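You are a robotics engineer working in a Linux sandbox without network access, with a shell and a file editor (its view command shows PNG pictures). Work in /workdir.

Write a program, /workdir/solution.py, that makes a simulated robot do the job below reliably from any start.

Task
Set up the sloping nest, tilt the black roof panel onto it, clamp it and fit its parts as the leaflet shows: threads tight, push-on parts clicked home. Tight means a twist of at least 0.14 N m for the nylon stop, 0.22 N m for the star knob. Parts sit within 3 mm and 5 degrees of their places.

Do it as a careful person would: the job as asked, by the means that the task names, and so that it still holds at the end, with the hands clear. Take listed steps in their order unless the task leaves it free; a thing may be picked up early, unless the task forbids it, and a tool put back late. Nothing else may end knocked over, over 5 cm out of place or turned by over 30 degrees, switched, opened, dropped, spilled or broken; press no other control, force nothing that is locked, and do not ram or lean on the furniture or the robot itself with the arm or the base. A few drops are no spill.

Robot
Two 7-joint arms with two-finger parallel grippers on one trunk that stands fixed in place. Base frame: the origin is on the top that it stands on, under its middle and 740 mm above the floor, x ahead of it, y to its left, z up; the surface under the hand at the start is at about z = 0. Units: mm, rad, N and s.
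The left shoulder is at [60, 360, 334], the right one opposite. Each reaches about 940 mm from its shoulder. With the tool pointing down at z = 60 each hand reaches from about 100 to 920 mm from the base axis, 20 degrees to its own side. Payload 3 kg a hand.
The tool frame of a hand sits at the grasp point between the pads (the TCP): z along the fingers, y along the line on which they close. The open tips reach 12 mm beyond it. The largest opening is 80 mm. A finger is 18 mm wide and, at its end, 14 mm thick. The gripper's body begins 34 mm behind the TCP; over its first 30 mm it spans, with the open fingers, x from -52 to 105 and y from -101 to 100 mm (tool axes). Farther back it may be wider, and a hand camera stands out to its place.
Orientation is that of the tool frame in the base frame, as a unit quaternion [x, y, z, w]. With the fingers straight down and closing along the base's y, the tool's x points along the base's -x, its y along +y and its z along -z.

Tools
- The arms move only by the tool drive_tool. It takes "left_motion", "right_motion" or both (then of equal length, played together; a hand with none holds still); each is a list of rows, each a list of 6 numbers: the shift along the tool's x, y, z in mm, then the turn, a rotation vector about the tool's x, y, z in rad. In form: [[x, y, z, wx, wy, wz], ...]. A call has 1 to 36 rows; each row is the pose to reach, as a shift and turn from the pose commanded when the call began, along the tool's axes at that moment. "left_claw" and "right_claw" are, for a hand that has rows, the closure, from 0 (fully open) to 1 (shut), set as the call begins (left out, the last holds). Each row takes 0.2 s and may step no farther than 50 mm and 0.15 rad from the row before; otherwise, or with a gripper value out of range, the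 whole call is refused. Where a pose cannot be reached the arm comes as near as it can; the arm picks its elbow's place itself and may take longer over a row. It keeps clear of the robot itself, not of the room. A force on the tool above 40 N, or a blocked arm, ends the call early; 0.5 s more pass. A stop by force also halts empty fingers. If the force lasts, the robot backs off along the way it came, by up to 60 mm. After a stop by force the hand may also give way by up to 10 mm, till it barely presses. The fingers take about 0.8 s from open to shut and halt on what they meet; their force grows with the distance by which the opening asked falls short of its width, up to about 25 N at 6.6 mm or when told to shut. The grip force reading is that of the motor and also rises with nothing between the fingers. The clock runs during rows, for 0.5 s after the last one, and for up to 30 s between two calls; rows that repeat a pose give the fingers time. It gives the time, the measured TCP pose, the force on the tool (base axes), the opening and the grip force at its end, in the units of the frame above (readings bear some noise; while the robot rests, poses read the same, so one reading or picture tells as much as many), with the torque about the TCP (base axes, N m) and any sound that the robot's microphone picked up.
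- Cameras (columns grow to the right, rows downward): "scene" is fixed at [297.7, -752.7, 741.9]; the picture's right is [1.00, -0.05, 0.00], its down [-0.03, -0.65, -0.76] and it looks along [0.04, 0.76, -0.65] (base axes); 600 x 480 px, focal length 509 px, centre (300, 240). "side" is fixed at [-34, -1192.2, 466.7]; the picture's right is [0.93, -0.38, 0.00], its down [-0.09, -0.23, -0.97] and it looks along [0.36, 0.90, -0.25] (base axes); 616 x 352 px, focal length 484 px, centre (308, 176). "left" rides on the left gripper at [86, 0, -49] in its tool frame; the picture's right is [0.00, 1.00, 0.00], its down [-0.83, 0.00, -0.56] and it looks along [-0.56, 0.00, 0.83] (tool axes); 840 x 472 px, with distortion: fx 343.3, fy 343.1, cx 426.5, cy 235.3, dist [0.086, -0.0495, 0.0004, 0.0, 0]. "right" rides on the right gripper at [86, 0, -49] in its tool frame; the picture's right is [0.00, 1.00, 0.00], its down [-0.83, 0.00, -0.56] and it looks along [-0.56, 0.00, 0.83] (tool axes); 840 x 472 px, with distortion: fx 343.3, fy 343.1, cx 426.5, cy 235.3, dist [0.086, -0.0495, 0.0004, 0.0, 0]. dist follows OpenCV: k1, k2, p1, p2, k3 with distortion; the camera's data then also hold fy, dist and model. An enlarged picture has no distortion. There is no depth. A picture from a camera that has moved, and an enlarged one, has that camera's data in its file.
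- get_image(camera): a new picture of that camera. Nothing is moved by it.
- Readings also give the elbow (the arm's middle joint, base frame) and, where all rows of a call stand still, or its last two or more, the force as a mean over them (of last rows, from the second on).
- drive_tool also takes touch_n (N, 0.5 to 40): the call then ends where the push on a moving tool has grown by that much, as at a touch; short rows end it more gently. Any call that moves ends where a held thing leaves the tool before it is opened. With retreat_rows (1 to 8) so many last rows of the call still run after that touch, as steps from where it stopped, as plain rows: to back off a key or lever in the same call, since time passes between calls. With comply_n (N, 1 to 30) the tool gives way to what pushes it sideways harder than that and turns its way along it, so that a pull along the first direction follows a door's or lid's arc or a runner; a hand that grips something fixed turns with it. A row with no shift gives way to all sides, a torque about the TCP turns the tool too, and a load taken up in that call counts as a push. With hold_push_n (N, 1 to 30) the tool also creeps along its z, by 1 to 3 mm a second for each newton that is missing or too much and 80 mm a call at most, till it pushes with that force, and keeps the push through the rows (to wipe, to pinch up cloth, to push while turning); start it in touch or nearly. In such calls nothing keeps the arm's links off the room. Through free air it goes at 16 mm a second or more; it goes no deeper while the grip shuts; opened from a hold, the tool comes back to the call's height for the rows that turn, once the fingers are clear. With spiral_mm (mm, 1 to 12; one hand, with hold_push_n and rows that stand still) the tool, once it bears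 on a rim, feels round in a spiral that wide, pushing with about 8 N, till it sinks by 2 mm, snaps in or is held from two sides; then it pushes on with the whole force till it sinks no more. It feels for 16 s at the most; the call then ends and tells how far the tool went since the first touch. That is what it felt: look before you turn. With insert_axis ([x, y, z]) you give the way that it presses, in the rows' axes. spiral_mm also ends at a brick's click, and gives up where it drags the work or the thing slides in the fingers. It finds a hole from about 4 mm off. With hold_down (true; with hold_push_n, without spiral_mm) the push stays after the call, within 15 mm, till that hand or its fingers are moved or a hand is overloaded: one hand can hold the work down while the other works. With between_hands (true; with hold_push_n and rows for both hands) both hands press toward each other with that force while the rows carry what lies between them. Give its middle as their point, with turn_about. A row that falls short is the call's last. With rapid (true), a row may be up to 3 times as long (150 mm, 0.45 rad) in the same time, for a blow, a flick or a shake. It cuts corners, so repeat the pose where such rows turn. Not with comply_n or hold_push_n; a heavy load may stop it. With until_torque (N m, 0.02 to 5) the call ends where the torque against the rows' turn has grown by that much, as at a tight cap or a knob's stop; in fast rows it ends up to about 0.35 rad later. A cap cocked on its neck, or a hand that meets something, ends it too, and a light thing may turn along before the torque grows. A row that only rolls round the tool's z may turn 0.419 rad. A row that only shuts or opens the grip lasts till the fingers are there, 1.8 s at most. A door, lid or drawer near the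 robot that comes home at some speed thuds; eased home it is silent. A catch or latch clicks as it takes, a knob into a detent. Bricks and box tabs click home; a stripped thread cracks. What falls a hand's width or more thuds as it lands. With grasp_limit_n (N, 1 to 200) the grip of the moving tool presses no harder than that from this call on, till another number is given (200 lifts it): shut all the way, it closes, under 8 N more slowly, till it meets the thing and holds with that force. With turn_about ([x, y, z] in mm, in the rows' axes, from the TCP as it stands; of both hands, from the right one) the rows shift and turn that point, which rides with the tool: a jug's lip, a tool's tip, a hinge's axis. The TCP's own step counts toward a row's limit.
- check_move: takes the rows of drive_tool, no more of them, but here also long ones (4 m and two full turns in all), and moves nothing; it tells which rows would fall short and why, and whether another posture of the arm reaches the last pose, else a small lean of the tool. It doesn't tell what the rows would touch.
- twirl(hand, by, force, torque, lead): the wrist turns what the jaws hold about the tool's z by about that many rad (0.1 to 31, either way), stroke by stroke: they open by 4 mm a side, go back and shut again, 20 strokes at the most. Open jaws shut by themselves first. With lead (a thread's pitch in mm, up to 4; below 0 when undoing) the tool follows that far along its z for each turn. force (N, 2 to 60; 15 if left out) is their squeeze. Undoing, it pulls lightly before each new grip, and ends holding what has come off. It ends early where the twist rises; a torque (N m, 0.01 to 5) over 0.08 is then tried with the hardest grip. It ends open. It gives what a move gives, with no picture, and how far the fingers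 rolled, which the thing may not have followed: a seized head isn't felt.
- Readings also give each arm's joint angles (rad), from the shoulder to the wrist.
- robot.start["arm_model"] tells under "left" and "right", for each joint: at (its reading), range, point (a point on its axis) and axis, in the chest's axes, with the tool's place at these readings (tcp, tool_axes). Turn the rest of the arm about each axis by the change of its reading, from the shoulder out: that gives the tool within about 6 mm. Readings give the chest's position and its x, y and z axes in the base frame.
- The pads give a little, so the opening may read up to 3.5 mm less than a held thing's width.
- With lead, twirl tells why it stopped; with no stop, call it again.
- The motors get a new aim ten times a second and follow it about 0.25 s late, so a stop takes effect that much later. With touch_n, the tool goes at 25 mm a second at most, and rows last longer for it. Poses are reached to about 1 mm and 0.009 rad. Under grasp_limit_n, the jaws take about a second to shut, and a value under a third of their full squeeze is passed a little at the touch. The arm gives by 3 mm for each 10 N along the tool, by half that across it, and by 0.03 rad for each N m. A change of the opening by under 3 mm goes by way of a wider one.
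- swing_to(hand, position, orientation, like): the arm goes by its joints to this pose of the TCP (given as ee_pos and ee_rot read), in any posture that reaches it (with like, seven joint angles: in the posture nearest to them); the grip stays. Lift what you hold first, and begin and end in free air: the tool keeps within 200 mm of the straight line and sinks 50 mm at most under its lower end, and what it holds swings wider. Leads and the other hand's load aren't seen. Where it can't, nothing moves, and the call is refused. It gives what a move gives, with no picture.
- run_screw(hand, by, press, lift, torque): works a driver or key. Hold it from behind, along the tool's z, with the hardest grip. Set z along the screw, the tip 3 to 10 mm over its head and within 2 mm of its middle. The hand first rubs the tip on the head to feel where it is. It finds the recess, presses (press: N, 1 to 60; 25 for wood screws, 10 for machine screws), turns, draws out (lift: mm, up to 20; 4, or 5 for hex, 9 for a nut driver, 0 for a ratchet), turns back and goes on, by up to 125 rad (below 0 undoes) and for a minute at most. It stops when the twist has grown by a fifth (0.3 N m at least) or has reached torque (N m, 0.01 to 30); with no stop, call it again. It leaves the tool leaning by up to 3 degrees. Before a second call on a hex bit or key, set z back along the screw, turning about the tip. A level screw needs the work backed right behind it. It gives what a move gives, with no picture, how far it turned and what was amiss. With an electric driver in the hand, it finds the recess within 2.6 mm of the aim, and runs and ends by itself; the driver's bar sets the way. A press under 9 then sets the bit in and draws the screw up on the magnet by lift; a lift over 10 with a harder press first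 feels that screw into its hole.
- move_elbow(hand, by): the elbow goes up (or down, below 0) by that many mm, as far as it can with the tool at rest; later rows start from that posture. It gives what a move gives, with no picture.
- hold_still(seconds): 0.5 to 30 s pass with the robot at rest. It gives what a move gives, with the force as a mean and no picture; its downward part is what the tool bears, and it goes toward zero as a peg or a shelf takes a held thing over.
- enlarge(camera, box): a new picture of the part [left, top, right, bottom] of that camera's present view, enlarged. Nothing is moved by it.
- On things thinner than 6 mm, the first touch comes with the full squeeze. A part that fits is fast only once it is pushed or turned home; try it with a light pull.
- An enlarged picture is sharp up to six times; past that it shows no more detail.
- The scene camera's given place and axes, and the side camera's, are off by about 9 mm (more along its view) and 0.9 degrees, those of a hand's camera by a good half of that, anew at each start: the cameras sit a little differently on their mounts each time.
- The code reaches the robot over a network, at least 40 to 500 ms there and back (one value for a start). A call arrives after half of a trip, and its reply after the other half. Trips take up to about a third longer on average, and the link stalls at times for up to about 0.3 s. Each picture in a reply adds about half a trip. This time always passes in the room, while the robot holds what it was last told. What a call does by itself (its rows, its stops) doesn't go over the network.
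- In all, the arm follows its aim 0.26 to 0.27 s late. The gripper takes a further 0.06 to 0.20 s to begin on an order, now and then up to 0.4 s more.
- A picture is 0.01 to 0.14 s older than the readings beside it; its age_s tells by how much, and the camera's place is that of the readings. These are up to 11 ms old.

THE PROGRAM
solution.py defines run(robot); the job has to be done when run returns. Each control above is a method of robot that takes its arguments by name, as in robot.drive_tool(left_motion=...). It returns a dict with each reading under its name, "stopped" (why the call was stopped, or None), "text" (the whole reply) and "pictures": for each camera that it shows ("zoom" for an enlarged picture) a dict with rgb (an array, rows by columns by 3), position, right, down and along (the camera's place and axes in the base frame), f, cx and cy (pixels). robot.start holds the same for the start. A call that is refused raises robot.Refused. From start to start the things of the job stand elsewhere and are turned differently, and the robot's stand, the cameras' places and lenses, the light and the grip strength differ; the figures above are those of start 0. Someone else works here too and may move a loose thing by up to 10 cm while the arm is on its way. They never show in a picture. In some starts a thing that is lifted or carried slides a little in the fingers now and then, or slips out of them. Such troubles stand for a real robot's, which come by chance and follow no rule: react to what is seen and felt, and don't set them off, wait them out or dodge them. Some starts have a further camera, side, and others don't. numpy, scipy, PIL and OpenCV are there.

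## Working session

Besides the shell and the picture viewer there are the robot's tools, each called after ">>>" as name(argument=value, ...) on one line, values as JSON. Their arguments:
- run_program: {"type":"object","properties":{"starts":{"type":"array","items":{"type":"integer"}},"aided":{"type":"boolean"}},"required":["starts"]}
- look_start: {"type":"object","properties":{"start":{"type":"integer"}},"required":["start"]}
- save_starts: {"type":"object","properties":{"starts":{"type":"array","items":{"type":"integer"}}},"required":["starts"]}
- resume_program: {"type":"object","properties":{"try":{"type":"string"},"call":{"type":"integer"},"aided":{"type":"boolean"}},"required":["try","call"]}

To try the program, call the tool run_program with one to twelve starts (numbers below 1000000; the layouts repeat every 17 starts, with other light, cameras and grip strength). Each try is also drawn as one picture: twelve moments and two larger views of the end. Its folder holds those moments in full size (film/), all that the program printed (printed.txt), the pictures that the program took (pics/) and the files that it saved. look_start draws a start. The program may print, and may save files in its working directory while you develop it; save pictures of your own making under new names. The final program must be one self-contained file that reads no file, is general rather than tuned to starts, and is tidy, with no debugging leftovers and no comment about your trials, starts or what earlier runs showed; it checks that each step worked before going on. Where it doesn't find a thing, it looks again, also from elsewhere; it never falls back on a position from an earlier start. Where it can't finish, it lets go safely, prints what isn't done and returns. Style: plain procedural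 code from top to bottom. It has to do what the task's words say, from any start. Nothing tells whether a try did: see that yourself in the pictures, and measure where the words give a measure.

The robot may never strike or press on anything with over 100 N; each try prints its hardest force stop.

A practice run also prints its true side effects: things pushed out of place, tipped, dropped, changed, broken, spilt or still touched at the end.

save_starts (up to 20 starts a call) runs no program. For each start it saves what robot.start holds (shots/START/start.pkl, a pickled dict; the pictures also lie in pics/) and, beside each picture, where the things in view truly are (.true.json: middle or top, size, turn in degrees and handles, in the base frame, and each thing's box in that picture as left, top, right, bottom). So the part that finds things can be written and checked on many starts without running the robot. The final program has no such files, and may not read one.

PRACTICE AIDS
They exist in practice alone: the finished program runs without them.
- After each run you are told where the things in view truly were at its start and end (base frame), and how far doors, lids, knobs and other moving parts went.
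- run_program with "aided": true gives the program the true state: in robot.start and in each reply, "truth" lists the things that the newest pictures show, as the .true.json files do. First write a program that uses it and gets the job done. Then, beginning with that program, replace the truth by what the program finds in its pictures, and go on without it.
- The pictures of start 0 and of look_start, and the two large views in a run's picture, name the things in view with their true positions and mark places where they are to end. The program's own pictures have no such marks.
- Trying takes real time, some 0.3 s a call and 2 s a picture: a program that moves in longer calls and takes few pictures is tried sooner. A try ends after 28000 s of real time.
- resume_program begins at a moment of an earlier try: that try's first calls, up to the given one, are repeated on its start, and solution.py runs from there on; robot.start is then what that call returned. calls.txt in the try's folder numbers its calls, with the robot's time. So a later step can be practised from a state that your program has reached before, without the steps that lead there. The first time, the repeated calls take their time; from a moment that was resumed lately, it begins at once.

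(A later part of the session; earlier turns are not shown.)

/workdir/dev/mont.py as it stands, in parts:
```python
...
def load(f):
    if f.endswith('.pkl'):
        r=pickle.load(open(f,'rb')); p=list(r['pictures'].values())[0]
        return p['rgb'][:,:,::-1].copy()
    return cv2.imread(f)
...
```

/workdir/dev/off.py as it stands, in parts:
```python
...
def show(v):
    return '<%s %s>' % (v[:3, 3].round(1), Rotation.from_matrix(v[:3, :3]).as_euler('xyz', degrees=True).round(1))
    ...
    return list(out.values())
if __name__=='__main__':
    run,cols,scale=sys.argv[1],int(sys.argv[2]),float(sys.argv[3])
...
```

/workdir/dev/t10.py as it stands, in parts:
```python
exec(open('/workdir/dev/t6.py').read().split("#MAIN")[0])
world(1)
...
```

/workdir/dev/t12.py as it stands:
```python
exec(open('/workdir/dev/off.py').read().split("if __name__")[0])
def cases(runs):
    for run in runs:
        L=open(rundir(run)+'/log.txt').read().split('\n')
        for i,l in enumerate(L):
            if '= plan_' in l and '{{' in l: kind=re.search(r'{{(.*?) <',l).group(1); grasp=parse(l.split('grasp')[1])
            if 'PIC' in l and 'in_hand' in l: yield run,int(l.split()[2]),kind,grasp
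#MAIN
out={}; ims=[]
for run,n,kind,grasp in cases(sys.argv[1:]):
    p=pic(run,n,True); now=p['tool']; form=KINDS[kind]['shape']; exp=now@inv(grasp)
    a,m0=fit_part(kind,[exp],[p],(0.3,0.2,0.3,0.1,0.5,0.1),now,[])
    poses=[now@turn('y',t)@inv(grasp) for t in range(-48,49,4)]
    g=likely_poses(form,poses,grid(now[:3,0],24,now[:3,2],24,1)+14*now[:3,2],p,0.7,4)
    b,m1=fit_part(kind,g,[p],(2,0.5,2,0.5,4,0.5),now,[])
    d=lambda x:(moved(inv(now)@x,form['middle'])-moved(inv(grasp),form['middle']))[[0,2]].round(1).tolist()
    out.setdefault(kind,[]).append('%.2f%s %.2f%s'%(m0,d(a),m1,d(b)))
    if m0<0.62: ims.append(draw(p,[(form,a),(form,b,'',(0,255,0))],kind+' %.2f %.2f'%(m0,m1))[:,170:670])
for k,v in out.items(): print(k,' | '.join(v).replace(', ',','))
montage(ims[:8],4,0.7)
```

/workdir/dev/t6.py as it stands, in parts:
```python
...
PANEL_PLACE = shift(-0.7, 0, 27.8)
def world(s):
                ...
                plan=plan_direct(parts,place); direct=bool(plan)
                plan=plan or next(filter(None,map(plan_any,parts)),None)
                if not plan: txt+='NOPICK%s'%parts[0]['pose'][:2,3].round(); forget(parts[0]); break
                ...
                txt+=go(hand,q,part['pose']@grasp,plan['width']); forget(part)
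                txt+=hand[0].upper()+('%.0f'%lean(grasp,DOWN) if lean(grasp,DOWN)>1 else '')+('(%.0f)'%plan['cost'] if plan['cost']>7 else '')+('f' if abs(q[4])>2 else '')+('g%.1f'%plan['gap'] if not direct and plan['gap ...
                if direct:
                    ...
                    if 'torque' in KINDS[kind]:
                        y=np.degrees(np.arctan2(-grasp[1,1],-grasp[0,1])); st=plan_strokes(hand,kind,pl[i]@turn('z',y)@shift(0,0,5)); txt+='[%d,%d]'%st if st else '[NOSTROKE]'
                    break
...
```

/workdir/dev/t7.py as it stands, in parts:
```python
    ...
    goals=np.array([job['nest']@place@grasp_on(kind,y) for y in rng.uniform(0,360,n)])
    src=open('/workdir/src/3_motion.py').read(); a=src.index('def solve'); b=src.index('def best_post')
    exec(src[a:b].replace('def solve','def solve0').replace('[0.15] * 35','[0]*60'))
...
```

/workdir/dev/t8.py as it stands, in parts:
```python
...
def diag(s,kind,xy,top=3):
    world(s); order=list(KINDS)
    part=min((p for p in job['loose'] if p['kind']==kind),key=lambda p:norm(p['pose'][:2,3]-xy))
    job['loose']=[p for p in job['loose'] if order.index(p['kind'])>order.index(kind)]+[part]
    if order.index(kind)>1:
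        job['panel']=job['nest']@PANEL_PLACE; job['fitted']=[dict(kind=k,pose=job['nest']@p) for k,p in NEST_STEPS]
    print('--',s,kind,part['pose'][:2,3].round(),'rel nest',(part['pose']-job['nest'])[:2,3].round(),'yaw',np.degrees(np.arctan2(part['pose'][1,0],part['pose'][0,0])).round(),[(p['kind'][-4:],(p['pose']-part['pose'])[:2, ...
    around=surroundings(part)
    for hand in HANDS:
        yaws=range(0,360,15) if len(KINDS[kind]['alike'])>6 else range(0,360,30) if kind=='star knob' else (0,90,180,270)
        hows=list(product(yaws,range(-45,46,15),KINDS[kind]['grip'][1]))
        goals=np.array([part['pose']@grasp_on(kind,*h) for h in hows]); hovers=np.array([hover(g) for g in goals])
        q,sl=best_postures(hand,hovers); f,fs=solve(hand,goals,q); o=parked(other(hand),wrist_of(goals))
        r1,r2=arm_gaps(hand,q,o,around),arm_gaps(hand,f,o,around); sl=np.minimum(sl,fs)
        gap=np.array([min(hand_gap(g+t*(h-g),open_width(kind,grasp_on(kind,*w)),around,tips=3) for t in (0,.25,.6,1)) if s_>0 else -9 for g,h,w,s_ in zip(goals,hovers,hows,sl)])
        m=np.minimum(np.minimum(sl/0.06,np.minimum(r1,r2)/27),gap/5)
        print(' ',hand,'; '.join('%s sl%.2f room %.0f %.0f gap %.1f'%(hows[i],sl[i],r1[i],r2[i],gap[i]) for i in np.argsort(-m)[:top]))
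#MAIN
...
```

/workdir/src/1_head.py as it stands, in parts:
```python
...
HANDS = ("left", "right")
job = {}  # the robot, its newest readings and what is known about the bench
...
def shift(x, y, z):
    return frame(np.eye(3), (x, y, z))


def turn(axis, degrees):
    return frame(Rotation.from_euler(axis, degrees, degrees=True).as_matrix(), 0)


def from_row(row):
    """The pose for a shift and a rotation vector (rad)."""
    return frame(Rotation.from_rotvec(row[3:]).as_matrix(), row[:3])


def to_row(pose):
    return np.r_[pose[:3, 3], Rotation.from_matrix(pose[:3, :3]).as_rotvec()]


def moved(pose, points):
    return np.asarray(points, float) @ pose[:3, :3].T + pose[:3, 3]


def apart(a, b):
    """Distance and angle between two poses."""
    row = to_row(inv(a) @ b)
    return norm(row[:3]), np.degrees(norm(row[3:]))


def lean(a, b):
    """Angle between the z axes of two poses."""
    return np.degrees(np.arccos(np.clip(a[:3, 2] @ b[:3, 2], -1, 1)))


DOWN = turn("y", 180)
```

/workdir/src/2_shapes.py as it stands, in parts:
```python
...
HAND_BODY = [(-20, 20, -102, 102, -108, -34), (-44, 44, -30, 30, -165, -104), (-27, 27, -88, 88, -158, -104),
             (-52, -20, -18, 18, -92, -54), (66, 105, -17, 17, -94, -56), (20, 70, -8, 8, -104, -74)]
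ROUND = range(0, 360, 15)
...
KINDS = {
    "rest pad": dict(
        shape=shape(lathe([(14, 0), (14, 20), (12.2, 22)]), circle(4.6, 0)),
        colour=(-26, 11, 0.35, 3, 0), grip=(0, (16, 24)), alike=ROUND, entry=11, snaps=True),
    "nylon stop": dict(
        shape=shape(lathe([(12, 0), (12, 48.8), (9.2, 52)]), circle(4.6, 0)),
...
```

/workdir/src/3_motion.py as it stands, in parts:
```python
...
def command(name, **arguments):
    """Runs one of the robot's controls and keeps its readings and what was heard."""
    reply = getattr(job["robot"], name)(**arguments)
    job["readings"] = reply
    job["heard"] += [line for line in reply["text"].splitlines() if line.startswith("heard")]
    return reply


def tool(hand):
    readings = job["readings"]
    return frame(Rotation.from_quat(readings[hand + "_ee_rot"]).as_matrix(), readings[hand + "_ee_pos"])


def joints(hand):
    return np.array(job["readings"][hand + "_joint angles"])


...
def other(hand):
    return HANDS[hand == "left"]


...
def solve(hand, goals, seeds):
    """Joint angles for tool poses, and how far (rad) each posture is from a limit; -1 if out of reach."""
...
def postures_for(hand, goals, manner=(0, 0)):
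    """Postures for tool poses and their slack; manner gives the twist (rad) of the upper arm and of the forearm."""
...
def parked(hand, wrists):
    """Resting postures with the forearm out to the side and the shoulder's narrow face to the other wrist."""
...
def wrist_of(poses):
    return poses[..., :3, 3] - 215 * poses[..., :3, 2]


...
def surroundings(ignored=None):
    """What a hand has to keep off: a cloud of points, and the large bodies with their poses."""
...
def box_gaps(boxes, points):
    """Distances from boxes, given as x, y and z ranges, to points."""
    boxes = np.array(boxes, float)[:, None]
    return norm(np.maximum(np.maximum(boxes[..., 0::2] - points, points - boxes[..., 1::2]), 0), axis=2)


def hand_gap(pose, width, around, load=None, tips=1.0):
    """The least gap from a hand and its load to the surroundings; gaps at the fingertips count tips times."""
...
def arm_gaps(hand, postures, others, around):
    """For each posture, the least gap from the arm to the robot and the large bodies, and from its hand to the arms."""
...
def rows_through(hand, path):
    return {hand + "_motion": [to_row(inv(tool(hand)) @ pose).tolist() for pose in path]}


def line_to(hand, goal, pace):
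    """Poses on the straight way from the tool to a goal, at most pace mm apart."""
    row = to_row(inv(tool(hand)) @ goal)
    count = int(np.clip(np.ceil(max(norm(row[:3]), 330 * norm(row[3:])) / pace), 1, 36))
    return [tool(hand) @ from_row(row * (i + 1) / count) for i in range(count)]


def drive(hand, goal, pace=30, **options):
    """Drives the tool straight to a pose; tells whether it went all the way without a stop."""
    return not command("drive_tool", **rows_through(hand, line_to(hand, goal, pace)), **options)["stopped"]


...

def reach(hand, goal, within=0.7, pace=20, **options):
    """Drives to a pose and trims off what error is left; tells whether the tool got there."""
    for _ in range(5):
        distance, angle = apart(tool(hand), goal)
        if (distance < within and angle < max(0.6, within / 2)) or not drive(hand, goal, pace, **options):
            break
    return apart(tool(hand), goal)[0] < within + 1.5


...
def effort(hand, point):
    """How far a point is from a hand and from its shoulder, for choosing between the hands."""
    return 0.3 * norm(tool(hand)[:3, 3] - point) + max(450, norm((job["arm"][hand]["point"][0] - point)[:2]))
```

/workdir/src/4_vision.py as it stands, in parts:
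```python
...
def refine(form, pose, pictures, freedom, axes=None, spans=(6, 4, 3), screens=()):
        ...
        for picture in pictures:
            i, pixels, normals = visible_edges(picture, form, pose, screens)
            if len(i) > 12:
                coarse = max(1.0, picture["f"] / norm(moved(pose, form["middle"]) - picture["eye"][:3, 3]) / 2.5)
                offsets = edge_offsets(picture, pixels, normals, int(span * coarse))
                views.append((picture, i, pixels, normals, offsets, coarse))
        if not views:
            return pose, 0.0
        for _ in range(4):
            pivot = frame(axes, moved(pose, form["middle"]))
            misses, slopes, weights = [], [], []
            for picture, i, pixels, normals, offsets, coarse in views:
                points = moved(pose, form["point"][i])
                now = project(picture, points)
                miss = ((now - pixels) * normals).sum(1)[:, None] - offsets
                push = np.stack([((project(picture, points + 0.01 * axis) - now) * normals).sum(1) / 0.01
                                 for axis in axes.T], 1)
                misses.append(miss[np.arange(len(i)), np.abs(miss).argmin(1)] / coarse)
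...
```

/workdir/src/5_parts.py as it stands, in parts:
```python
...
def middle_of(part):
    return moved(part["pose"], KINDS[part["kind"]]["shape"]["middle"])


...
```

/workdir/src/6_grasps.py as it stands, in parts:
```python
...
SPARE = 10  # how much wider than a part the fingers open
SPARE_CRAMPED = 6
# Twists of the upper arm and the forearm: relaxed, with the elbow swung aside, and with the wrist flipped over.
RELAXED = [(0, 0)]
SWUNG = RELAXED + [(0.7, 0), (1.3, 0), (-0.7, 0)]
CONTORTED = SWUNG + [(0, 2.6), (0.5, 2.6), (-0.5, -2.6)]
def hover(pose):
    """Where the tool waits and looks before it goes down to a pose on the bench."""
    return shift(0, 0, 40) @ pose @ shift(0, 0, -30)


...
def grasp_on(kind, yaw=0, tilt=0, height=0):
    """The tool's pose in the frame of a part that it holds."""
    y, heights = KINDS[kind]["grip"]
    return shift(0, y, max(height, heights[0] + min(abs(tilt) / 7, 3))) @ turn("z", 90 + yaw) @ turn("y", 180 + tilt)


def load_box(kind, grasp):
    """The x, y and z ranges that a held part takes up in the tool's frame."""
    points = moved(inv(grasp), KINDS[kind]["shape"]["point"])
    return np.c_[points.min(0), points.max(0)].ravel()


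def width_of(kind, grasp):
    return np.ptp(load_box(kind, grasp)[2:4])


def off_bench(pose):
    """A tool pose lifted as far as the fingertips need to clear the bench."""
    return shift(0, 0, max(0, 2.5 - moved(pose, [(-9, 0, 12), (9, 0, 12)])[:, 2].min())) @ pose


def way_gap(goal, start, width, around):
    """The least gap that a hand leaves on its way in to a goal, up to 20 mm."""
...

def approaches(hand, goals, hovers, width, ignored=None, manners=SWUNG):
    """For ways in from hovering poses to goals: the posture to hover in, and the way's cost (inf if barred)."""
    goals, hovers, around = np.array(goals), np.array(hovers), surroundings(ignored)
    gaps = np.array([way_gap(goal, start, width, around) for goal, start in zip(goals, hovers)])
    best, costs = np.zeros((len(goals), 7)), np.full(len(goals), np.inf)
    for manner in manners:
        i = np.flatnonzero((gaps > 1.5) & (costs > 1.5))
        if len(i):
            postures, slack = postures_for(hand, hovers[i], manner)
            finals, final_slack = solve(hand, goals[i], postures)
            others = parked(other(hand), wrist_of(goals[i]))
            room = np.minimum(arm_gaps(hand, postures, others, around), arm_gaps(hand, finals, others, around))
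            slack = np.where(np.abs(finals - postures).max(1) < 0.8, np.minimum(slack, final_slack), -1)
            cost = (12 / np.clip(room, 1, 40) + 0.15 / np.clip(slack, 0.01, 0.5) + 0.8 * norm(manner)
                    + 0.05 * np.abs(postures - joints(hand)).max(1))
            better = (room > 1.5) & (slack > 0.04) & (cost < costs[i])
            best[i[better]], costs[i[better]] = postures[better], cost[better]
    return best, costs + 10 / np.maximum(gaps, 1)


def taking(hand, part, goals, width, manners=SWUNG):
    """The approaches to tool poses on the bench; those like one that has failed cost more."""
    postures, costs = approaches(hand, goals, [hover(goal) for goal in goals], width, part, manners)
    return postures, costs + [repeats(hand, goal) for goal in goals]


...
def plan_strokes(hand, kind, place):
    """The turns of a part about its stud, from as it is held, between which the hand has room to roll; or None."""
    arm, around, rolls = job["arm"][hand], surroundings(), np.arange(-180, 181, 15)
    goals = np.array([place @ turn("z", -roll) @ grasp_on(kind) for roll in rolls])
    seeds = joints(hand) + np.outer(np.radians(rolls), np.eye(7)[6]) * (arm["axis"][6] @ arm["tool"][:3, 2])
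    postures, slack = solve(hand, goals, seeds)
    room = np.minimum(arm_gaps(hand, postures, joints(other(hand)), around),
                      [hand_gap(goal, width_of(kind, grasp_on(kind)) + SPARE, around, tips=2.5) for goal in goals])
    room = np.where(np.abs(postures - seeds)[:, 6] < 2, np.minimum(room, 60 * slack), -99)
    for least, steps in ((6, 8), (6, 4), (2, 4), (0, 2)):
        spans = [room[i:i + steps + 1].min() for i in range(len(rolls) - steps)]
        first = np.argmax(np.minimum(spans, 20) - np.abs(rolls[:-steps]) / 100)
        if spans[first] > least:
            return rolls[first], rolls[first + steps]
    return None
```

```bash
cd /workdir && time python dev/t12.py 014_start0 014_start1 014_start3
```

```text
rest pad 0.58[-0.1,-0.0] 0.90[-2.1,1.0] | 0.33[0.0,0.1] 0.92[-2.3,2.7] | 0.76[-0.4,-0.7] 0.95[-1.7,-0.2] | 0.39[0.0,-0.0] 1.00[-1.6,4.0] | 0.70[-0.3,-0.4] 0.91[-2.0,0.4] | 0.80[0.3,0.8] 0.96[-1.1,1.5] | 0.03[0.0,-0.0] 0.43[6.6,4.0] | 0.84[0.1,0.5] 0.93[-1.1,1.1] | 0.08[-0.0,-0.0] 0.95[-0.3,9.6] | 0.70[-0.0,0.2] 0.92[-2.3,1.4] | 0.85[0.2,0.5] 0.92[-0.6,1.0] | 0.75[0.2,0.4] 0.80[-0.3,0.9] | 0.85[0.3,0.7] 0.89[0.1,0.8] | 0.88[0.3,0.2] 0.92[0.9,-0.0]
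nylon stop 1.00[-0.2,-0.2] 1.00[0.3,-0.4] | 0.76[-0.2,-0.1] 0.93[0.1,-0.2] | 0.20[-0.0,0.0] 0.89[4.6,34.9] | 1.00[-0.2,-0.3] 1.00[0.3,-0.5] | 0.51[-0.1,-0.1] 0.90[-3.3,0.4] | 0.92[-0.2,-0.2] 0.92[-0.6,-0.5]
clamp bar 0.52[-0.0,0.6] 0.96[-2.5,3.0] | 0.11[-0.3,-0.4] 0.83[-12.7,19.5] | 0.99[-0.4,-0.2] 0.99[-0.9,0.2] | 0.20[0.1,0.1] 0.99[-2.1,4.3] | 0.83[-0.0,0.3] 0.94[-1.2,1.0] | 0.84[0.1,0.7] 0.95[-1.1,1.7] | 0.11[-0.2,-0.3] 0.41[-15.7,2.8] | 0.78[-0.6,-0.9] 0.94[-14.5,7.1]
star knob 0.78[0.0,-0.4] 0.76[0.6,-0.7] | 0.79[0.4,0.9] 0.80[0.1,1.2] | 0.70[0.2,0.2] 0.72[0.5,0.0] | 0.68[0.4,0.4] 0.69[0.6,0.5] | 0.69[0.2,0.4] 0.69[0.3,0.4] | 0.67[0.2,-0.1] 0.75[0.8,-0.4]
rail buffer 0.77[-0.4,-0.6] 0.92[-1.9,0.2] | 0.81[0.0,0.0] 0.94[-1.1,0.6] | 0.71[-0.1,-0.1] 0.95[-0.7,0.1] | 0.89[-0.2,-0.3] 0.92[-0.6,-0.2] | 0.68[0.0,0.3] 0.97[-1.0,1.1] | 0.70[-0.2,-0.3] 0.95[-2.3,0.6]
rail slider 0.84[-0.1,0.1] 0.94[-0.5,0.8] | 0.66[0.0,0.1] 0.90[-0.8,1.2] | 0.90[-0.0,0.2] 0.94[-0.6,0.6] | 0.79[-0.0,0.0] 0.91[-1.5,1.5] | 0.86[0.1,0.1] 0.93[-0.3,0.7] | 0.89[-0.2,-0.0] 0.93[-1.5,1.3]
drain spout 0.25[-0.1,-0.2] 0.87[-1.3,-1.3] | 0.65[0.3,0.8] 0.87[-0.6,1.8] | 0.85[-0.3,-0.6] 0.85[-0.3,-0.7] | 0.17[0.0,-0.0] 0.87[1.2,-2.8] | 0.78[-0.3,-0.2] 0.86[-1.1,0.1] | 0.17[0.1,0.1] 0.80[-1.5,-1.0] | 0.82[-0.1,0.1] 0.81[-0.5,0.3]
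motor 0.11[-0.1,0.0] 0.55[1.6,2.2] | 0.59[-0.1,0.3] 0.61[-0.7,0.5] | 0.54[-0.5,0.4] 0.63[-0.6,1.0]
control box 0.65[-0.2,0.4] 0.94[-1.7,1.1] | 0.72[0.2,-0.5] 0.93[-1.2,1.2] | 0.75[-0.4,0.4] 0.95[-1.5,0.8]
real	0m28.952s
user	0m29.360s
sys	0m0.567s
```

```bash
cd /workdir && grep -E "tighten|h twirl|plan_strokes" runs/014_start3/log.txt | sed -n '1,16p' | cut -c1-250; grep -l twirl runs/00*/solution.py; grep -h -i "twirl" runs/00*/calls.txt | head; grep -h -i -E "stroke|rolled" runs/00*/printed.txt | cut -c1-260| head
```

```text
  = plan_strokes (0, 120) 0.0s
199 335.1 fit/tighten/reach/drive r  [308.6 220.1  87. ] F [-0.9 -0.5  0.4] M [-0.01  0.01  0.01] w 34.2 0.1 
200 336.0 fit/tighten/reach/drive r  [309.  219.8  84.6] F [ 0.7 -0.4 -0.3] M [ 0.02 -0.01  0.01] w 34.2 0.1 
201 337.0 fit/tighten/reach/drive r  [309.1 219.8  86.8] F [ 0.6 -0.2  0.8] M [-0.01  0.02 -0.  ] w 34.2 0.0 
202 344.8 fit/tighten r {'by': 2.09, 'force': 20, 'torque': 0.2, 'lead': 1.5} [309.6 219.8  86.9] F [-0.9 -0.8 -0.6] M [-0.01  0.01 -0.03] w 37.1 0.0 ['fingers rolled: 2.094', 'strokes: 2']
   h twirl <[-0.8  0.   6.2] [  -0.    -0.  -120.2]>
203 347.2 fit/tighten/drive r  [308.9 220.2  86.4] F [-0.3  0.4 -0.1] M [0.   0.01 0.01] w 37.1 0.2 
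204 349.7 fit/tighten/reach/drive r  [309.7 220.   86.3] F [-0.2  0.   0.4] M [-0.01 -0.04 -0.  ] w 37.1 0.0 
205 350.7 fit/tighten/reach/drive r  [308.6 220.1  87.1] F [0.  0.2 0.9] M [ 0.01 -0.01 -0.02] w 37.1 0.0 
206 359.1 fit/tighten r {'by': 2.09, 'force': 20, 'torque': 0.2, 'lead': 1.5} [308.9 220.2  86.6] F [ 1.3 -0.7  0.8] M [ 0.   -0.    0.01] w 37.5 0.0 ['fingers rolled: 2.094', 'strokes: 2']
   h twirl <[-0.  -0.2  6.3] [  -0.    -0.1 -120.5]>
207 361.5 fit/tighten/drive r  [309.1 220.8  86.7] F [-0.7  0.1  0.5] M [-0.03 -0.02  0.02] w 37.5 0.1 
208 363.9 fit/tighten/reach/drive r  [307.5 219.4  87.1] F [ 0.5  0.5 -0.1] M [0.03 0.01 0.  ] w 37.5 0.1 
209 364.8 fit/tighten/reach/drive r  [309.2 219.9  85.9] F [ 0.2 -0.1 -0.1] M [ 0.01  0.01 -0.  ] w 37.5 0.0 
210 373.1 fit/tighten r {'by': 2.09, 'force': 20, 'torque': 0.2, 'lead': 1.5} [309.6 220.   85.6] F [ 0.1  0.2 -0.5] M [-0.05  0.01 -0.03] w 37.5 0.0 ['fingers rolled: 2.094', 'strokes: 2']
   h twirl <[-0.  -0.1  5.1] [   0.3   -0.  -120.2]>
runs/005_start0/solution.py
98 166.6 s twirl
99 200.7 s twirl
118 292.4 s twirl
119 316.6 s twirl
twirl 166.6 d [-0.1  -0.1  -5.92] [ -0.13   0.01 -19.63] F [0.77 0.8  0.94] M [ 0.01 -0.03 -0.  ] w 36.5 0.0 ['fingers rolled: 15.359', 'strokes: 6']
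twirl 200.7 d [-0.08 -0.1  -5.47] [ -0.01  -0.06 142.29] F [-0.27 -0.8  -0.07] M [0. 0. 0.] w 37.4 0.1 ['fingers rolled: 3.63', 'strokes: 4', 'stopped: the twist at the wrist rose to the torque asked for']
twirl 292.4 d [-0.27 -0.1  -2.01] [-0.32 -0.49 70.57] F [-0.16  0.2   0.32] M [ 0.01 -0.01  0.  ] w 37.8 0.0 ['fingers rolled: 16.93', 'strokes: 6']
twirl 316.6 d [-0.34 -0.1  -0.93] [  0.27  -0.43 -62.28] F [-1.54  0.4  -0.27] M [ 0.01 -0.02 -0.  ] w 37.3 0.0 ['fingers rolled: 1.501', 'strokes: 3', 'stopped: the twist at the wrist rose to the torque asked for']
```

```bash
cd /workdir && python - <<'E'
import re
def sub(f,a,b):
    s=open(f).read(); assert s.count(a)==1,(f,a,s.count(a)); open(f,'w').write(s.replace(a,b))
f='src/3_motion.py'
sub(f,'''def line_to(hand, goal, pace):
    """Poses on the straight way from the tool to a goal, at most pace mm apart."""
    row = to_row(inv(tool(hand)) @ goal)
    count = int(np.clip(np.ceil(max(norm(row[:3]), 330 * norm(row[3:])) / pace), 1, 36))
    return [tool(hand) @ from_row(row * (i + 1) / count) for i in range(count)]


def drive(hand, goal, pace=30, **options):
    """Drives the tool straight to a pose; tells whether it went all the way without a stop."""
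    return not command("drive_tool", **rows_through(hand, line_to(hand, goal, pace)), **options)["stopped"]
''','''def line_to(hand, goal, pace, grasp=np.eye(4)):
    """Tool poses, about pace mm apart, that take the tool or the thing in its grasp straight to a goal."""
    start = tool(hand) @ inv(grasp)
    row = to_row(inv(start) @ goal)
    count = int(np.clip(np.ceil(max(norm(row[:3]), 330 * norm(row[3:])) / pace), 1, 36))
    return [start @ from_row(row * (i + 1) / count) @ grasp for i in range(count)]


def drive(hand, goal, pace=30, grasp=np.eye(4), **options):
    """Drives the tool or the thing in its grasp straight to a pose; tells whether nothing stopped it."""
    return not command("drive_tool", **rows_through(hand, line_to(hand, goal, pace, grasp)), **options)["stopped"]
''')
sub(f,'''def reach(hand, goal, within=0.7, pace=20, **options):''','''def reach(hand, goal, within=0.9, pace=20, **options):''')
sub(f,'''    for _ in range(5):
        distance, angle = apart(tool(hand), goal)''','''    for _ in range(4):
        distance, angle = apart(tool(hand), goal)''')
f='src/6_grasps.py'
sub(f,'''    """The turns of a part about its stud, from as it is held, between which the hand has room to roll; or None."""''',
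'''    """The turns about a stud, from as its part is held, between which the hand has room; None if it has all round."""''')
sub(f,'''    room = np.where(np.abs(postures - seeds)[:, 6] < 2, np.minimum(room, 60 * slack), -99)
    for least, steps in ((6, 8), (6, 4), (2, 4), (0, 2)):''','''    if room[slack > 0].min(initial=99) > 6 and (slack > 0.1).mean() > 0.75:
        return None
    room = np.where(np.abs(postures - seeds)[:, 6] < 2, np.minimum(room, 60 * slack), -99)
    for least, steps in ((6, 8), (6, 4), (2, 4), (-np.inf, 2)):''')
sub(f,'''        if spans[first] > least:
            return rolls[first], rolls[first + steps]
    return None
''','''        if spans[first] > least:
            break
    return rolls[first], rolls[first + steps]
''')
sub(f,'''def width_of(kind, grasp):
    return np.ptp(load_box(kind, grasp)[2:4])
''','''def width_of(kind, grasp):
    return np.ptp(load_box(kind, grasp)[2:4])


def suits_hand(kind, grasp):
    """Whether a part in a grasp keeps clear of the gripper's body and its camera."""
    return box_gaps(HAND_BODY, moved(inv(grasp), KINDS[kind]["shape"]["cloud"])).min() > 3
''')
E
python - <<'E'
exec(open('/workdir/dev/off.py').read().split("if __name__")[0])
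for k in KINDS:
    print(k,[(t,y,h) for t in (0,-15,15,-30,30) for y in (0,180) for h in KINDS[k]['grip'][1] if not suits_hand(k,grasp_on(k,y,t,h))])
j=pickle.load(open('/workdir/dev/job2.pkl','rb')); print(j['arm']['left']['low'],j['arm']['left']['high'])
E
```

```text
rest pad []
nylon stop []
clamp bar []
star knob []
rail buffer []
rail slider []
drain spout []
motor []
control box []
[-2.86 -1.73 -2.86  0.1  -2.86 -0.58 -3.65] [2.86 1.73 2.86 3.04 2.86 3.12 2.08]
```

```bash
cd /workdir && python - <<'E'
exec(open('/workdir/dev/off.py').read().split("if __name__")[0])
for k in ('motor','nylon stop'):
    print(k,[(t,y,h,round(box_gaps(HAND_BODY, moved(inv(grasp_on(k,y,t,h)), KINDS[k]["shape"]["cloud"])).min(),1)) for t in (0,-15,15,-30,30) for y in (0,180) for h in KINDS[k]['grip'][1][:1]])
E
grep -A22 "plan_direct {{motor" runs/014_start0/log.txt | cut -c1-210
```

```text
motor [(0, 0, 17, np.float64(18.8)), (0, 180, 17, np.float64(18.8)), (-15, 0, 17, np.float64(14.8)), (-15, 180, 17, np.float64(14.6)), (15, 0, 17, np.float64(14.6)), (15, 180, 17, np.float64(14.8)), (-30, 0, 17, np.float64(7.4)), (-30, 180, 17, np.float64(7.9)), (30, 0, 17, np.float64(7.9)), (30, 180, 17, np.float64(7.4))]
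nylon stop [(0, 0, 26, np.float64(8.0)), (0, 180, 26, np.float64(8.0)), (-15, 0, 26, np.float64(8.6)), (-15, 180, 26, np.float64(8.6)), (15, 0, 26, np.float64(8.6)), (15, 180, 26, np.float64(8.6)), (-30, 0, 26, np.float64(9.6)), (-30, 180, 26, np.float64(9.6)), (30, 0, 26, np.float64(9.6)), (30, 180, 26, np.float64(9.6))]
  = plan_direct {{motor <[ 596.2 -199.5    0.1] [-0.  -0.   3.5]>} right cost 5.6 grasp <[  0. -16.  27.] [-180.   30.  -90.]> q[ 0.12  0.44  0.03  2.17  0.87  0.69 -2.22]} 1.0s
786 1735.4 fit/pick/set_fingers/stay r {'right_claw': 0.32} [344.2 -14.3 137.9] F [-0.1  0.2 -0.2] M [ 0.01 -0.02 -0.01] w 54.1 0.0 
787 1737.5 fit/pick/travel/swing r  [268.6  87.6 496.2] F [0.5 0.9 0.2] M [0. 0. 0.] w 54.1 0.2 
788 1739.4 pick/travel/swing/swing r  [473.1 -67.7 328.9] F [-0.6  0.3  0.6] M [-0.03  0.04 -0.01] w 54.1 0.1 
789 1741.3 fit/pick/travel/swing r  [ 533.6 -283.8  182.9] F [-0.4  0.6  0.2] M [ 0.04 -0.01  0.02] w 54.1 0.0 
790 1742.7 fit/pick/travel/swing r  [ 598.2 -229.8   93.3] F [ 1.1 -0.1  0.3] M [ 0.02 -0.01  0.03] w 54.1 0.0 
792 PIC 76 fit/pick
  = confirm True 0.2s
793 1745.4 fit/pick/drive r {'touch_n': 6} [ 598.4 -221.6   56.5] F [-0.3 -0.2  0.1] M [-0.01  0.   -0.03] w 54.1 0.1 
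794 1747.4 fit/pick/drive r {'touch_n': 6} [ 596.9 -215.2   27.5] F [-0.   0.  -0.2] M [ 0.02  0.02 -0.01] w 54.1 0.0 
795 1748.2 fit/pick/reach/drive r {'touch_n': 6} [ 597.7 -213.7   26.6] F [-0.1  0.6  1.2] M [-0.01  0.01 -0.01] w 54.1 0.0 
796 1749.1 fit/pick/reach/drive r {'touch_n': 6} [ 597.5 -214.5   26.9] F [-0.3  0.3  0.6] M [-0.03  0.03  0.02] w 54.1 0.0 
797 1750.8 fit/pick/set_fingers/stay r {'right_claw': 1.0} [ 597.3 -214.    26.9] F [-0.4 -0.6  0. ] M [-0.04  0.01  0.03] w 43.9 25.8 
798 1752.8 fit/pick/drive r  [ 598.  -229.6   92.6] F [ 0.1 -0.6  2.6] M [-0.02 -0.01  0.03] w 43.9 25.1 
799 1755.3 fit/carry/travel/swing r  [ 675.5 -467.1  331.3] F [0.8 0.4 1.8] M [-0.01 -0.01 -0.05] w 43.9 25.0 
800 fit/carry/travel/swing swing_to REFUSED it found no way there; nothing moved [424.4   71.96 300.  ] [ 0.73 -0.05  0.03  2.51 -0.67 -0.06  1.12]
800 1764.0 fit/carry/travel/swing r  [ 668.5 -301.1  319.8] F [0.9 0.9 1.4] M [-0.04 -0.02 -0.01] w 43.9 24.9 
801 1771.8 fit/carry/travel/swing r  [ 604.3 -114.   314.7] F [ 1.8 -0.3  1.8] M [-0.04  0.    0.  ] w 43.9 25.7 
802 1780.1 fit/carry/travel/swing r  [458.9  50.7 305. ] F [ 0.4 -0.6  1.6] M [-0.02  0.02 -0.08] w 43.6 24.4 
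803 1782.1 fit/carry/travel/swing r  [424.7  71.7 298.6] F [ 1.6 -0.8  1.4] M [ 0.01 -0.02 -0.02] w 43.6 24.8 
804 1783.9 carry/travel/swing/swing r  [406.6  98.4 277.5] F [1.1 0.7 2. ] M [-0.   -0.01 -0.05] w 43.6 25.2 
805 1785.8 fit/carry/travel/swing r  [424.6  72.2 231.4] F [1.4 0.9 1.1] M [ 0.   -0.01  0.03] w 43.6 25.1 
807 PIC 77 fit/in_hand
```

```bash
cd /workdir && cat > dev/ed.py <<'E'
def sub(f,a,b):
    f='/workdir/src/'+f if '/' not in f else f
    s=open(f).read(); assert s.count(a)==1,(f,a,s.count(a)); open(f,'w').write(s.replace(a,b))
def subdef(f,name,new):
    import re
    f='/workdir/src/'+f; s=open(f).read()
    m=re.search(r'^def %s\(.*?(?=\n\n\n|\n*\Z)'%name,s,re.S|re.M); assert m,name
    open(f,'w').write(s[:m.start()]+new.strip('\n')+s[m.end():])
E
python - <<'E'
exec(open('/workdir/dev/ed.py').read())
f='6_grasps.py'
sub(f,'''SPARE_CRAMPED = 6
''','''SPARE_CRAMPED = 6
BARRED = 1000  # the least cost of a way that is not open
''')
subdef(f,'approaches','''
def approaches(hand, goals, hovers, width, ignored=None, manners=SWUNG):
    """For ways in from hovering poses to goals: the posture to hover in, and the way's cost."""
    goals, hovers, around = np.array(goals), np.array(hovers), surroundings(ignored)
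    gaps = np.array([way_gap(goal, start, width, around) for goal, start in zip(goals, hovers)])
    best, costs = np.zeros((len(goals), 7)), 2.0 * BARRED - gaps
    for manner in manners:
        i = np.flatnonzero((gaps > 1.5) & (costs > 1.5))
        if len(i):
            postures, slack = postures_for(hand, hovers[i], manner)
            finals, final_slack = solve(hand, goals[i], postures)
            others = parked(other(hand), wrist_of(goals[i]))
            room = np.minimum(arm_gaps(hand, postures, others, around), arm_gaps(hand, finals, others, around))
            slack = np.where(np.abs(finals - postures).max(1) < 0.8, np.minimum(slack, final_slack), -1)
            cost = (12 / np.clip(room, 1, 40) + 0.15 / np.clip(slack, 0.01, 0.5) + 0.8 * norm(manner)
                    + 0.05 * np.abs(postures - joints(hand)).max(1))
            lack = np.maximum(1.5 - room, 0) + 200 * np.maximum(0.04 - slack, 0)
            cost = np.where(lack > 0, BARRED + lack, cost)
            better = cost < costs[i]
            best[i[better]], costs[i[better]] = postures[better], cost[better]
    return best, costs + 10 / np.maximum(gaps, 1)
''')
subdef(f,'plan_any','''
def drawn_grasp(part, draw):
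    """The grasp for some drawn numbers, and its skew: how far out of square the fingers are until they shut."""
    yaw, tilt, height, along, roll, twist = draw
    length = 0.35 * np.abs(load_box(part["kind"], grasp_on(part["kind"], yaw))[:2]).min()
    grasp = shift(*turn("z", yaw)[:3, 1] * along * length) @ grasp_on(part["kind"], yaw, tilt, height)
    return inv(part["pose"]) @ off_bench(part["pose"] @ grasp), turn("xz", (roll, twist))


def plan_any(part):
    """The best way, if any, to take a part at all; it draws grasps at random, then again round the best ones."""
    kind, best, least = part["kind"], None, BARRED
    alike, heights = KINDS[kind]["alike"], KINDS[kind]["grip"][1]
    tipped = 50 if part["pose"][2, 2] > 0.7 else 180
    low, high = np.array([(-tipped, tipped), (heights[0], heights[-1]), (-1, 1), (-9, 9), (-10, 10)]).T
    hands = sorted(HANDS, key=lambda hand: effort(hand, middle_of(part)))
    for crosswise, hand in product((0,) if alike is ROUND else (0, 90), hands):
        yaws = [yaw + flip + crosswise for yaw in alike for flip in (0, 180)
                if abs((part["pose"] @ grasp_on(kind, yaw + crosswise))[2, 1]) < 0.14]
        width = width_of(kind, grasp_on(kind, crosswise)) + SPARE_CRAMPED
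        if not yaws or width > 80 or least < 5:
            continue
        draws = np.c_[job["dice"].choice(yaws, 700), job["dice"].uniform(low, high, (700, 5))]
        for _ in range(5):
            grasps, skews = np.array([drawn_grasp(part, draw) for draw in draws]).swapaxes(0, 1)
            usable = [lean(part["pose"] @ grasp, DOWN) < 55 and suits_hand(kind, grasp) for grasp in grasps]
            if not any(usable):
                break
            draws, grasps, skews = draws[usable], grasps[usable], skews[usable]
            postures, costs = taking(hand, part, part["pose"] @ grasps @ skews, width, CONTORTED)
            costs += np.abs(draws) @ (0, 0.05, 0.05, 0.5, 0.06, 0.04) - 0.05 * heights[0]
            i = np.argmin(costs)
            if costs[i] < least:
                least = costs[i]
                best = dict(part=part, hand=hand, grasp=grasps[i], skew=skews[i], width=width, posture=postures[i],
                            cost=least)
            if costs[i] < 6:
                break
            draws = np.repeat(draws[np.argsort(costs)[:15]], 12, 0)
            draws[:, 1:] = np.clip(job["dice"].normal(draws[:, 1:], (5, 1.5, 0.4, 3, 5)), low, high)
    return best
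''')
E
sed -i "s/+('g%.1f'%plan\['gap'\] if not direct and plan\['gap'\]<6 else '')//" dev/t6.py
(python dev/t6.py 7 0 2 3 4 5 6 8 > /tmp/a.txt 2>&1 & python dev/t6.py 1 14 9 10 11 12 13 15 16 > /tmp/b.txt 2>&1; wait); cat /tmp/a.txt /tmp/b.txt
```

```text
7 [380. 200.] pad:R10>[ 500 -220]L pad:NOPICK[202. 414.] pad:NOPICK[174. 298.] sto:R15[0,60] sto:R[NOSTROKE] kno:R30[NOSTROKE] kno:L15(7)[NOSTROKE] spo:R30f 51s
0 [430.  50.] sto:R[NOSTROKE] sto:L[NOSTROKE] bar:R15f bar:L4>[181  40]R kno:L15[NOSTROKE] kno:L15[NOSTROKE] 30s
2 [430.  50.] sto:R[NOSTROKE] sto:L[NOSTROKE] bar:L21>[180  41]R kno:L15[NOSTROKE] kno:L[NOSTROKE] mot:R30~4/0s 37s
3 [430. 150.] sto:R[NOSTROKE] sto:R[NOSTROKE] bar:R15(7) bar:L23>[180 -41]L kno:R[NOSTROKE] kno:L[NOSTROKE] spo:R30(9) 32s
4 [380. 100.] sto:R[NOSTROKE] sto:L[NOSTROKE] bar:R30(8) bar:L>[160  21]R kno:R15[NOSTROKE] kno:L30[NOSTROKE] buf:R15~4/0s 35s
5 [430.  50.] sto:R[NOSTROKE] sto:L[NOSTROKE] bar:L3>[179  40]R bar:L50>[181  40]R kno:L15[NOSTROKE] kno:L[NOSTROKE] 45s
6 [430. 150.] sto:R[NOSTROKE] sto:R30[NOSTROKE] kno:R15[NOSTROKE] kno:L30[NOSTROKE] 29s
8 [430. 150.] sto:R[NOSTROKE] sto:L[NOSTROKE] kno:R[NOSTROKE] kno:L[NOSTROKE] 27s
1 [380. 200.] pad:L13(11)f!NOROUTEleft>[ 620 -140]R~4/0s pad:R3>[ 620 -140]R sto:R15[0,60] sto:R[NOSTROKE] bar:L30(8) kno:R15[NOSTROKE] kno:L[NOSTROKE] spo:NOPICK[457. -16.] 53s
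14 [380. 200.] pad:R30(8) pad:L(11)f~4/1s>[440 -80]R sto:R15[0,60] sto:R[NOSTROKE] bar:R(8) kno:R15[NOSTROKE] kno:L[NOSTROKE] buf:~4/0sR30~4/0s spo:R~4/0s 44s
9 [380. 100.] pad:R25>[ 480 -220]R sto:R[NOSTROKE] sto:R30[NOSTROKE] bar:R15f kno:R15f[NOSTROKE] kno:L[NOSTROKE] spo:R30(8) 33s
10 [380. 100.] sto:R[NOSTROKE] sto:R30[NOSTROKE] bar:R30(8) bar:L43f>[ 521 -240]R kno:R15[NOSTROKE] kno:L[NOSTROKE] buf:R15~4/0s 32s
11 [430.  50.] sto:L[NOSTROKE] sto:L30[NOSTROKE] kno:L15[NOSTROKE] kno:L[NOSTROKE] 39s
12 [430. 100.] sto:R15[NOSTROKE] sto:R42>[200  60]R[NOSTROKE] bar:L(9) kno:R[NOSTROKE] kno:L[NOSTROKE] buf:L30(8) 44s
13 [430. 100.] sto:R[NOSTROKE] sto:R[NOSTROKE] bar:L30>[181   0]R bar:L17>[179   1]L kno:L15[NOSTROKE] kno:L[NOSTROKE] 35s
15 [430. 100.] sto:R[NOSTROKE] sto:L[NOSTROKE] bar:L>[180 -41]L kno:R15[NOSTROKE] kno:L[NOSTROKE] spo:R15~4/0s 25s
16 [430.  50.] sto:L[NOSTROKE] sto:L[NOSTROKE] bar:R15f kno:R15f[NOSTROKE] kno:L15[NOSTROKE] 29s
```

```bash
cd /workdir && sed -i "s/ if st else '\[NOSTROKE\]'/ if st else ''/" dev/t6.py && cat > dev/t13.py <<'E'
exec(open('/workdir/dev/t6.py').read().split("#MAIN")[0])
def diag(s,xy,hands,N=4000,tip=50):
    world(s); part=min(job['loose'],key=lambda p:norm(p['pose'][:2,3]-xy)); kind=part['kind']
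    order=list(KINDS)
    job['loose']=[p for p in job['loose'] if p is part or order.index(p['kind'])>order.index(kind)]
    if order.index(kind)>1: job['panel']=job['nest']@PANEL_PLACE
    heights=KINDS[kind]['grip'][1]
    low, high = np.array([(-tip, tip), (heights[0], heights[-1]), (-1, 1), (-9, 9), (-10, 10)]).T
    draws=np.c_[job['dice'].choice(range(0,360,15),N),job['dice'].uniform(low,high,(N,5))]
    grasps, skews = np.array([drawn_grasp(part, draw) for draw in draws]).swapaxes(0, 1)
    goals=part['pose']@grasps@skews; w=width_of(kind,grasp_on(kind))+6; around=surroundings(part)
    gaps=np.array([way_gap(g,hover(g),w,around) for g in goals])
    print(s,kind,xy,'gap ok',(gaps>1.5).sum())
    for hand in hands:
        q,c=taking(hand,part,goals,w,CONTORTED); print(' ',hand,'feasible',(c<BARRED).sum())
        for i in np.argsort(c)[:5]:
            f,sl=solve(hand,[goals[i]],[q[i]]); o=parked(other(hand),wrist_of(goals[i]))
            print('    %.1f'%c[i],draws[i].round(),'gap %.1f'%gaps[i],'room',arm_gaps(hand,[q[i],f[0]],o[0],around).round(),'slack',sl,'axis',goals[i][:3,2],q[i])
if __name__=='__main__':
    if sys.argv[1]=='a': diag(7,(202,414),HANDS); diag(1,(457,-16),['right'])
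    else: diag(7,(174,298),HANDS)
E
(python dev/t13.py a > /tmp/a.txt 2>&1 & python dev/t13.py b > /tmp/b.txt 2>&1; wait); cat /tmp/a.txt /tmp/b.txt; python dev/off.py 010_start7 2 1 14 15
```

```text
7 rest pad (202, 414) gap ok 0
  left feasible 0
    2008.0 [150. -11.  22.   0.  -2.  -2.] gap 1.1 room [299.  34.] slack [-1.] axis [-0.07 -0.18 -0.98] [0. 0. 0. 0. 0. 0. 0.]
    2008.1 [ 60. -33.  24.  -0.   9.  -9.] gap 1.1 room [299. 141.] slack [-1.] axis [-0.4   0.43 -0.81] [0. 0. 0. 0. 0. 0. 0.]
    2009.2 [150.  -6.  20.   0.  -0.   4.] gap 0.8 room [299.  65.] slack [-1.] axis [-0.05 -0.09 -0.99] [0. 0. 0. 0. 0. 0. 0.]
    2009.2 [150. -13.  23.   0.   7.   7.] gap 0.8 room [299.  91.] slack [-1.] axis [-0.21 -0.12 -0.97] [0. 0. 0. 0. 0. 0. 0.]
    2009.3 [135.  -6.  22.  -0.  -8.  -3.] gap 0.7 room [299.  27.] slack [-1.] axis [ 0.02 -0.18 -0.98] [0. 0. 0. 0. 0. 0. 0.]
  right feasible 0
    2008.0 [150. -11.  22.   0.  -2.  -2.] gap 1.1 room [299. -67.] slack [-1.] axis [-0.07 -0.18 -0.98] [0. 0. 0. 0. 0. 0. 0.]
    2008.1 [ 60. -33.  24.  -0.   9.  -9.] gap 1.1 room [299. -39.] slack [-1.] axis [-0.4   0.43 -0.81] [0. 0. 0. 0. 0. 0. 0.]
    2009.2 [150.  -6.  20.   0.  -0.   4.] gap 0.8 room [299. -66.] slack [-1.] axis [-0.05 -0.09 -0.99] [0. 0. 0. 0. 0. 0. 0.]
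    2009.2 [150. -13.  23.   0.   7.   7.] gap 0.8 room [299. -38.] slack [-1.] axis [-0.21 -0.12 -0.97] [0. 0. 0. 0. 0. 0. 0.]
    2009.3 [135.  -6.  22.  -0.  -8.  -3.] gap 0.7 room [299. -79.] slack [-1.] axis [ 0.02 -0.18 -0.98] [0. 0. 0. 0. 0. 0. 0.]
1 drain spout (457, -16) gap ok 1
  right feasible 1
    5.0 [  0. -32.  18.  -1.   4.   8.] gap 2.5 room [61. 21.] slack [0.8] axis [ 0.07  0.52 -0.85] [ 0.66  0.34  0.05  2.37  1.59  0.34 -2.21]
    2005.7 [345. -26.  19.  -0.   6.  -5.] gap 1.4 room [299. -46.] slack [-1.] axis [ 0.23  0.4  -0.89] [0. 0. 0. 0. 0. 0. 0.]
    2006.0 [  0. -34.  16.   1.   7.  10.] gap 1.4 room [299. -40.] slack [-1.] axis [ 0.13  0.53 -0.84] [0. 0. 0. 0. 0. 0. 0.]
    2006.3 [345. -32.  19.  -1.  -0.  -7.] gap 1.3 room [299. -43.] slack [-1.] axis [ 0.14  0.51 -0.85] [0. 0. 0. 0. 0. 0. 0.]
    2006.3 [345. -31.  17.  -1.   5.  -4.] gap 1.3 room [299. -47.] slack [-1.] axis [ 0.22  0.48 -0.85] [0. 0. 0. 0. 0. 0. 0.]
7 rest pad (174, 298) gap ok 0
  left feasible 0
    2010.0 [ 60. -30.  19.  -1.   1.  -2.] gap 0.0 room [ 299. -121.] slack [-1.] axis [-0.42  0.27 -0.86] [0. 0. 0. 0. 0. 0. 0.]
    2010.0 [ 60. -36.  22.  -0.   5.  -4.] gap 0.0 room [299. 186.] slack [-1.] axis [-0.46  0.37 -0.8 ] [0. 0. 0. 0. 0. 0. 0.]
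    2010.0 [ 30. -24.  23.   1.  -7.  -4.] gap 0.0 room [299.  35.] slack [-1.] axis [-0.3   0.28 -0.91] [0. 0. 0. 0. 0. 0. 0.]
    2010.0 [ 75. -27.  17.  -1.   4.  -1.] gap 0.0 room [299.  17.] slack [-1.] axis [-0.41  0.18 -0.89] [0. 0. 0. 0. 0. 0. 0.]
    2010.0 [ 45. -26.  22.   1.  -3.   2.] gap 0.0 room [299. -18.] slack [-1.] axis [-0.35  0.27 -0.9 ] [0. 0. 0. 0. 0. 0. 0.]
  right feasible 0
    2010.0 [ 60. -30.  19.  -1.   1.  -2.] gap 0.0 room [299. -99.] slack [-1.] axis [-0.42  0.27 -0.86] [0. 0. 0. 0. 0. 0. 0.]
    2010.0 [ 60. -36.  22.  -0.   5.  -4.] gap 0.0 room [ 299. -118.] slack [-1.] axis [-0.46  0.37 -0.8 ] [0. 0. 0. 0. 0. 0. 0.]
    2010.0 [ 30. -24.  23.   1.  -7.  -4.] gap 0.0 room [299. -93.] slack [-1.] axis [-0.3   0.28 -0.91] [0. 0. 0. 0. 0. 0. 0.]
    2010.0 [ 75. -27.  17.  -1.   4.  -1.] gap 0.0 room [299. -84.] slack [-1.] axis [-0.41  0.18 -0.89] [0. 0. 0. 0. 0. 0. 0.]
    2010.0 [ 45. -26.  22.   1.  -3.   2.] gap 0.0 room [299. -95.] slack [-1.] axis [-0.35  0.27 -0.9 ] [0. 0. 0. 0. 0. 0. 0.]
```

View /workdir/v/a.png

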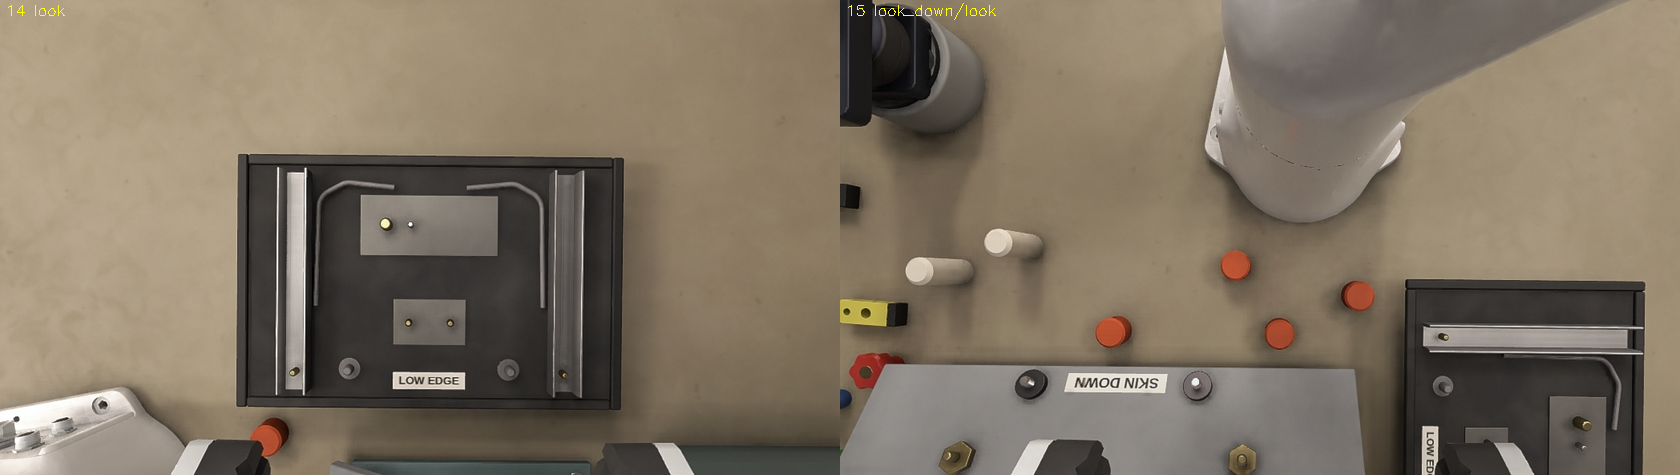

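```bash
cd /workdir && cat > /tmp/q.py <<'E'
exec(open('/workdir/dev/t6.py').read().split("#MAIN")[0])
world(7); part=min(job['loose'],key=lambda p:norm(p['pose'][:2,3]-(174,298))); kind=part['kind']; print(show(part['pose']))
job['loose']=[p for p in job['loose'] if p is part or p['kind']!=kind]; around=surroundings(part)
for tilt in (-30,-15,0,15,30):
    print(tilt,[int(round(hand_gap(part['pose']@grasp_on(kind,y,tilt,22),34,around,tips=2.5))) for y in range(0,360,15)])
    print(tilt,[int(round(hand_gap(hover(part['pose']@grasp_on(kind,y,tilt,22)),34,around,tips=2.5))) for y in range(0,360,15)]) 
print(show(drawn_grasp(part,(30,10,20,0,0,0))[0]),show(grasp_on(kind,30,10,20)))
E
python /tmp/q.py
```

```text
<[174.1 297.6   0.1] [ 0.  -0.  -0.4]>
-30 [-32, -7, 0, -5, -4, 0, 0, -2, -26, -50, -67, -74, -86, -92, -87, -88, -95, -90, -83, -98, -87, -76, -70, -54]
-30 [-21, 5, 19, 25, 16, 11, 3, 6, -15, -42, -65, -74, -86, -78, -63, -78, -98, -86, -61, -73, -90, -76, -68, -48]
-15 [-42, -17, -9, -9, -5, -8, -9, -11, -36, -59, -71, -74, -76, -68, -48, -79, -95, -86, -54, -64, -74, -76, -71, -64]
-15 [-39, -12, 0, 1, 5, 2, 0, -7, -32, -57, -71, -74, -75, -55, -48, -79, -97, -86, -54, -51, -70, -76, -71, -62]
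0 [-56, -37, -22, -24, -21, -23, -23, -31, -52, -70, -71, -73, -56, -37, -47, -71, -74, -74, -53, -31, -52, -70, -71, -73]
0 [-56, -30, -21, -23, -20, -23, -22, -24, -50, -70, -71, -73, -56, -30, -46, -68, -71, -71, -52, -26, -50, -70, -71, -73]
15 [-76, -68, -48, -51, -47, -50, -50, -64, -74, -76, -71, -64, -42, -21, -39, -52, -52, -53, -43, -25, -36, -59, -71, -74]
15 [-75, -55, -37, -46, -44, -46, -40, -51, -70, -76, -71, -62, -39, -12, -28, -37, -36, -37, -31, -16, -32, -57, -71, -74]
30 [-86, -92, -87, -88, -87, -90, -83, -98, -87, -76, -70, -54, -32, -16, -28, -33, -31, -33, -30, -19, -26, -50, -67, -74]
30 [-86, -78, -63, -71, -74, -74, -61, -73, -90, -76, -68, -48, -21, 4, -2, -3, -1, -3, -2, 3, -15, -42, -65, -74]
<[ 0. -0. 20.] [180. -10. -60.]> <[ 0.  0. 20.] [180. -10. -60.]>
```

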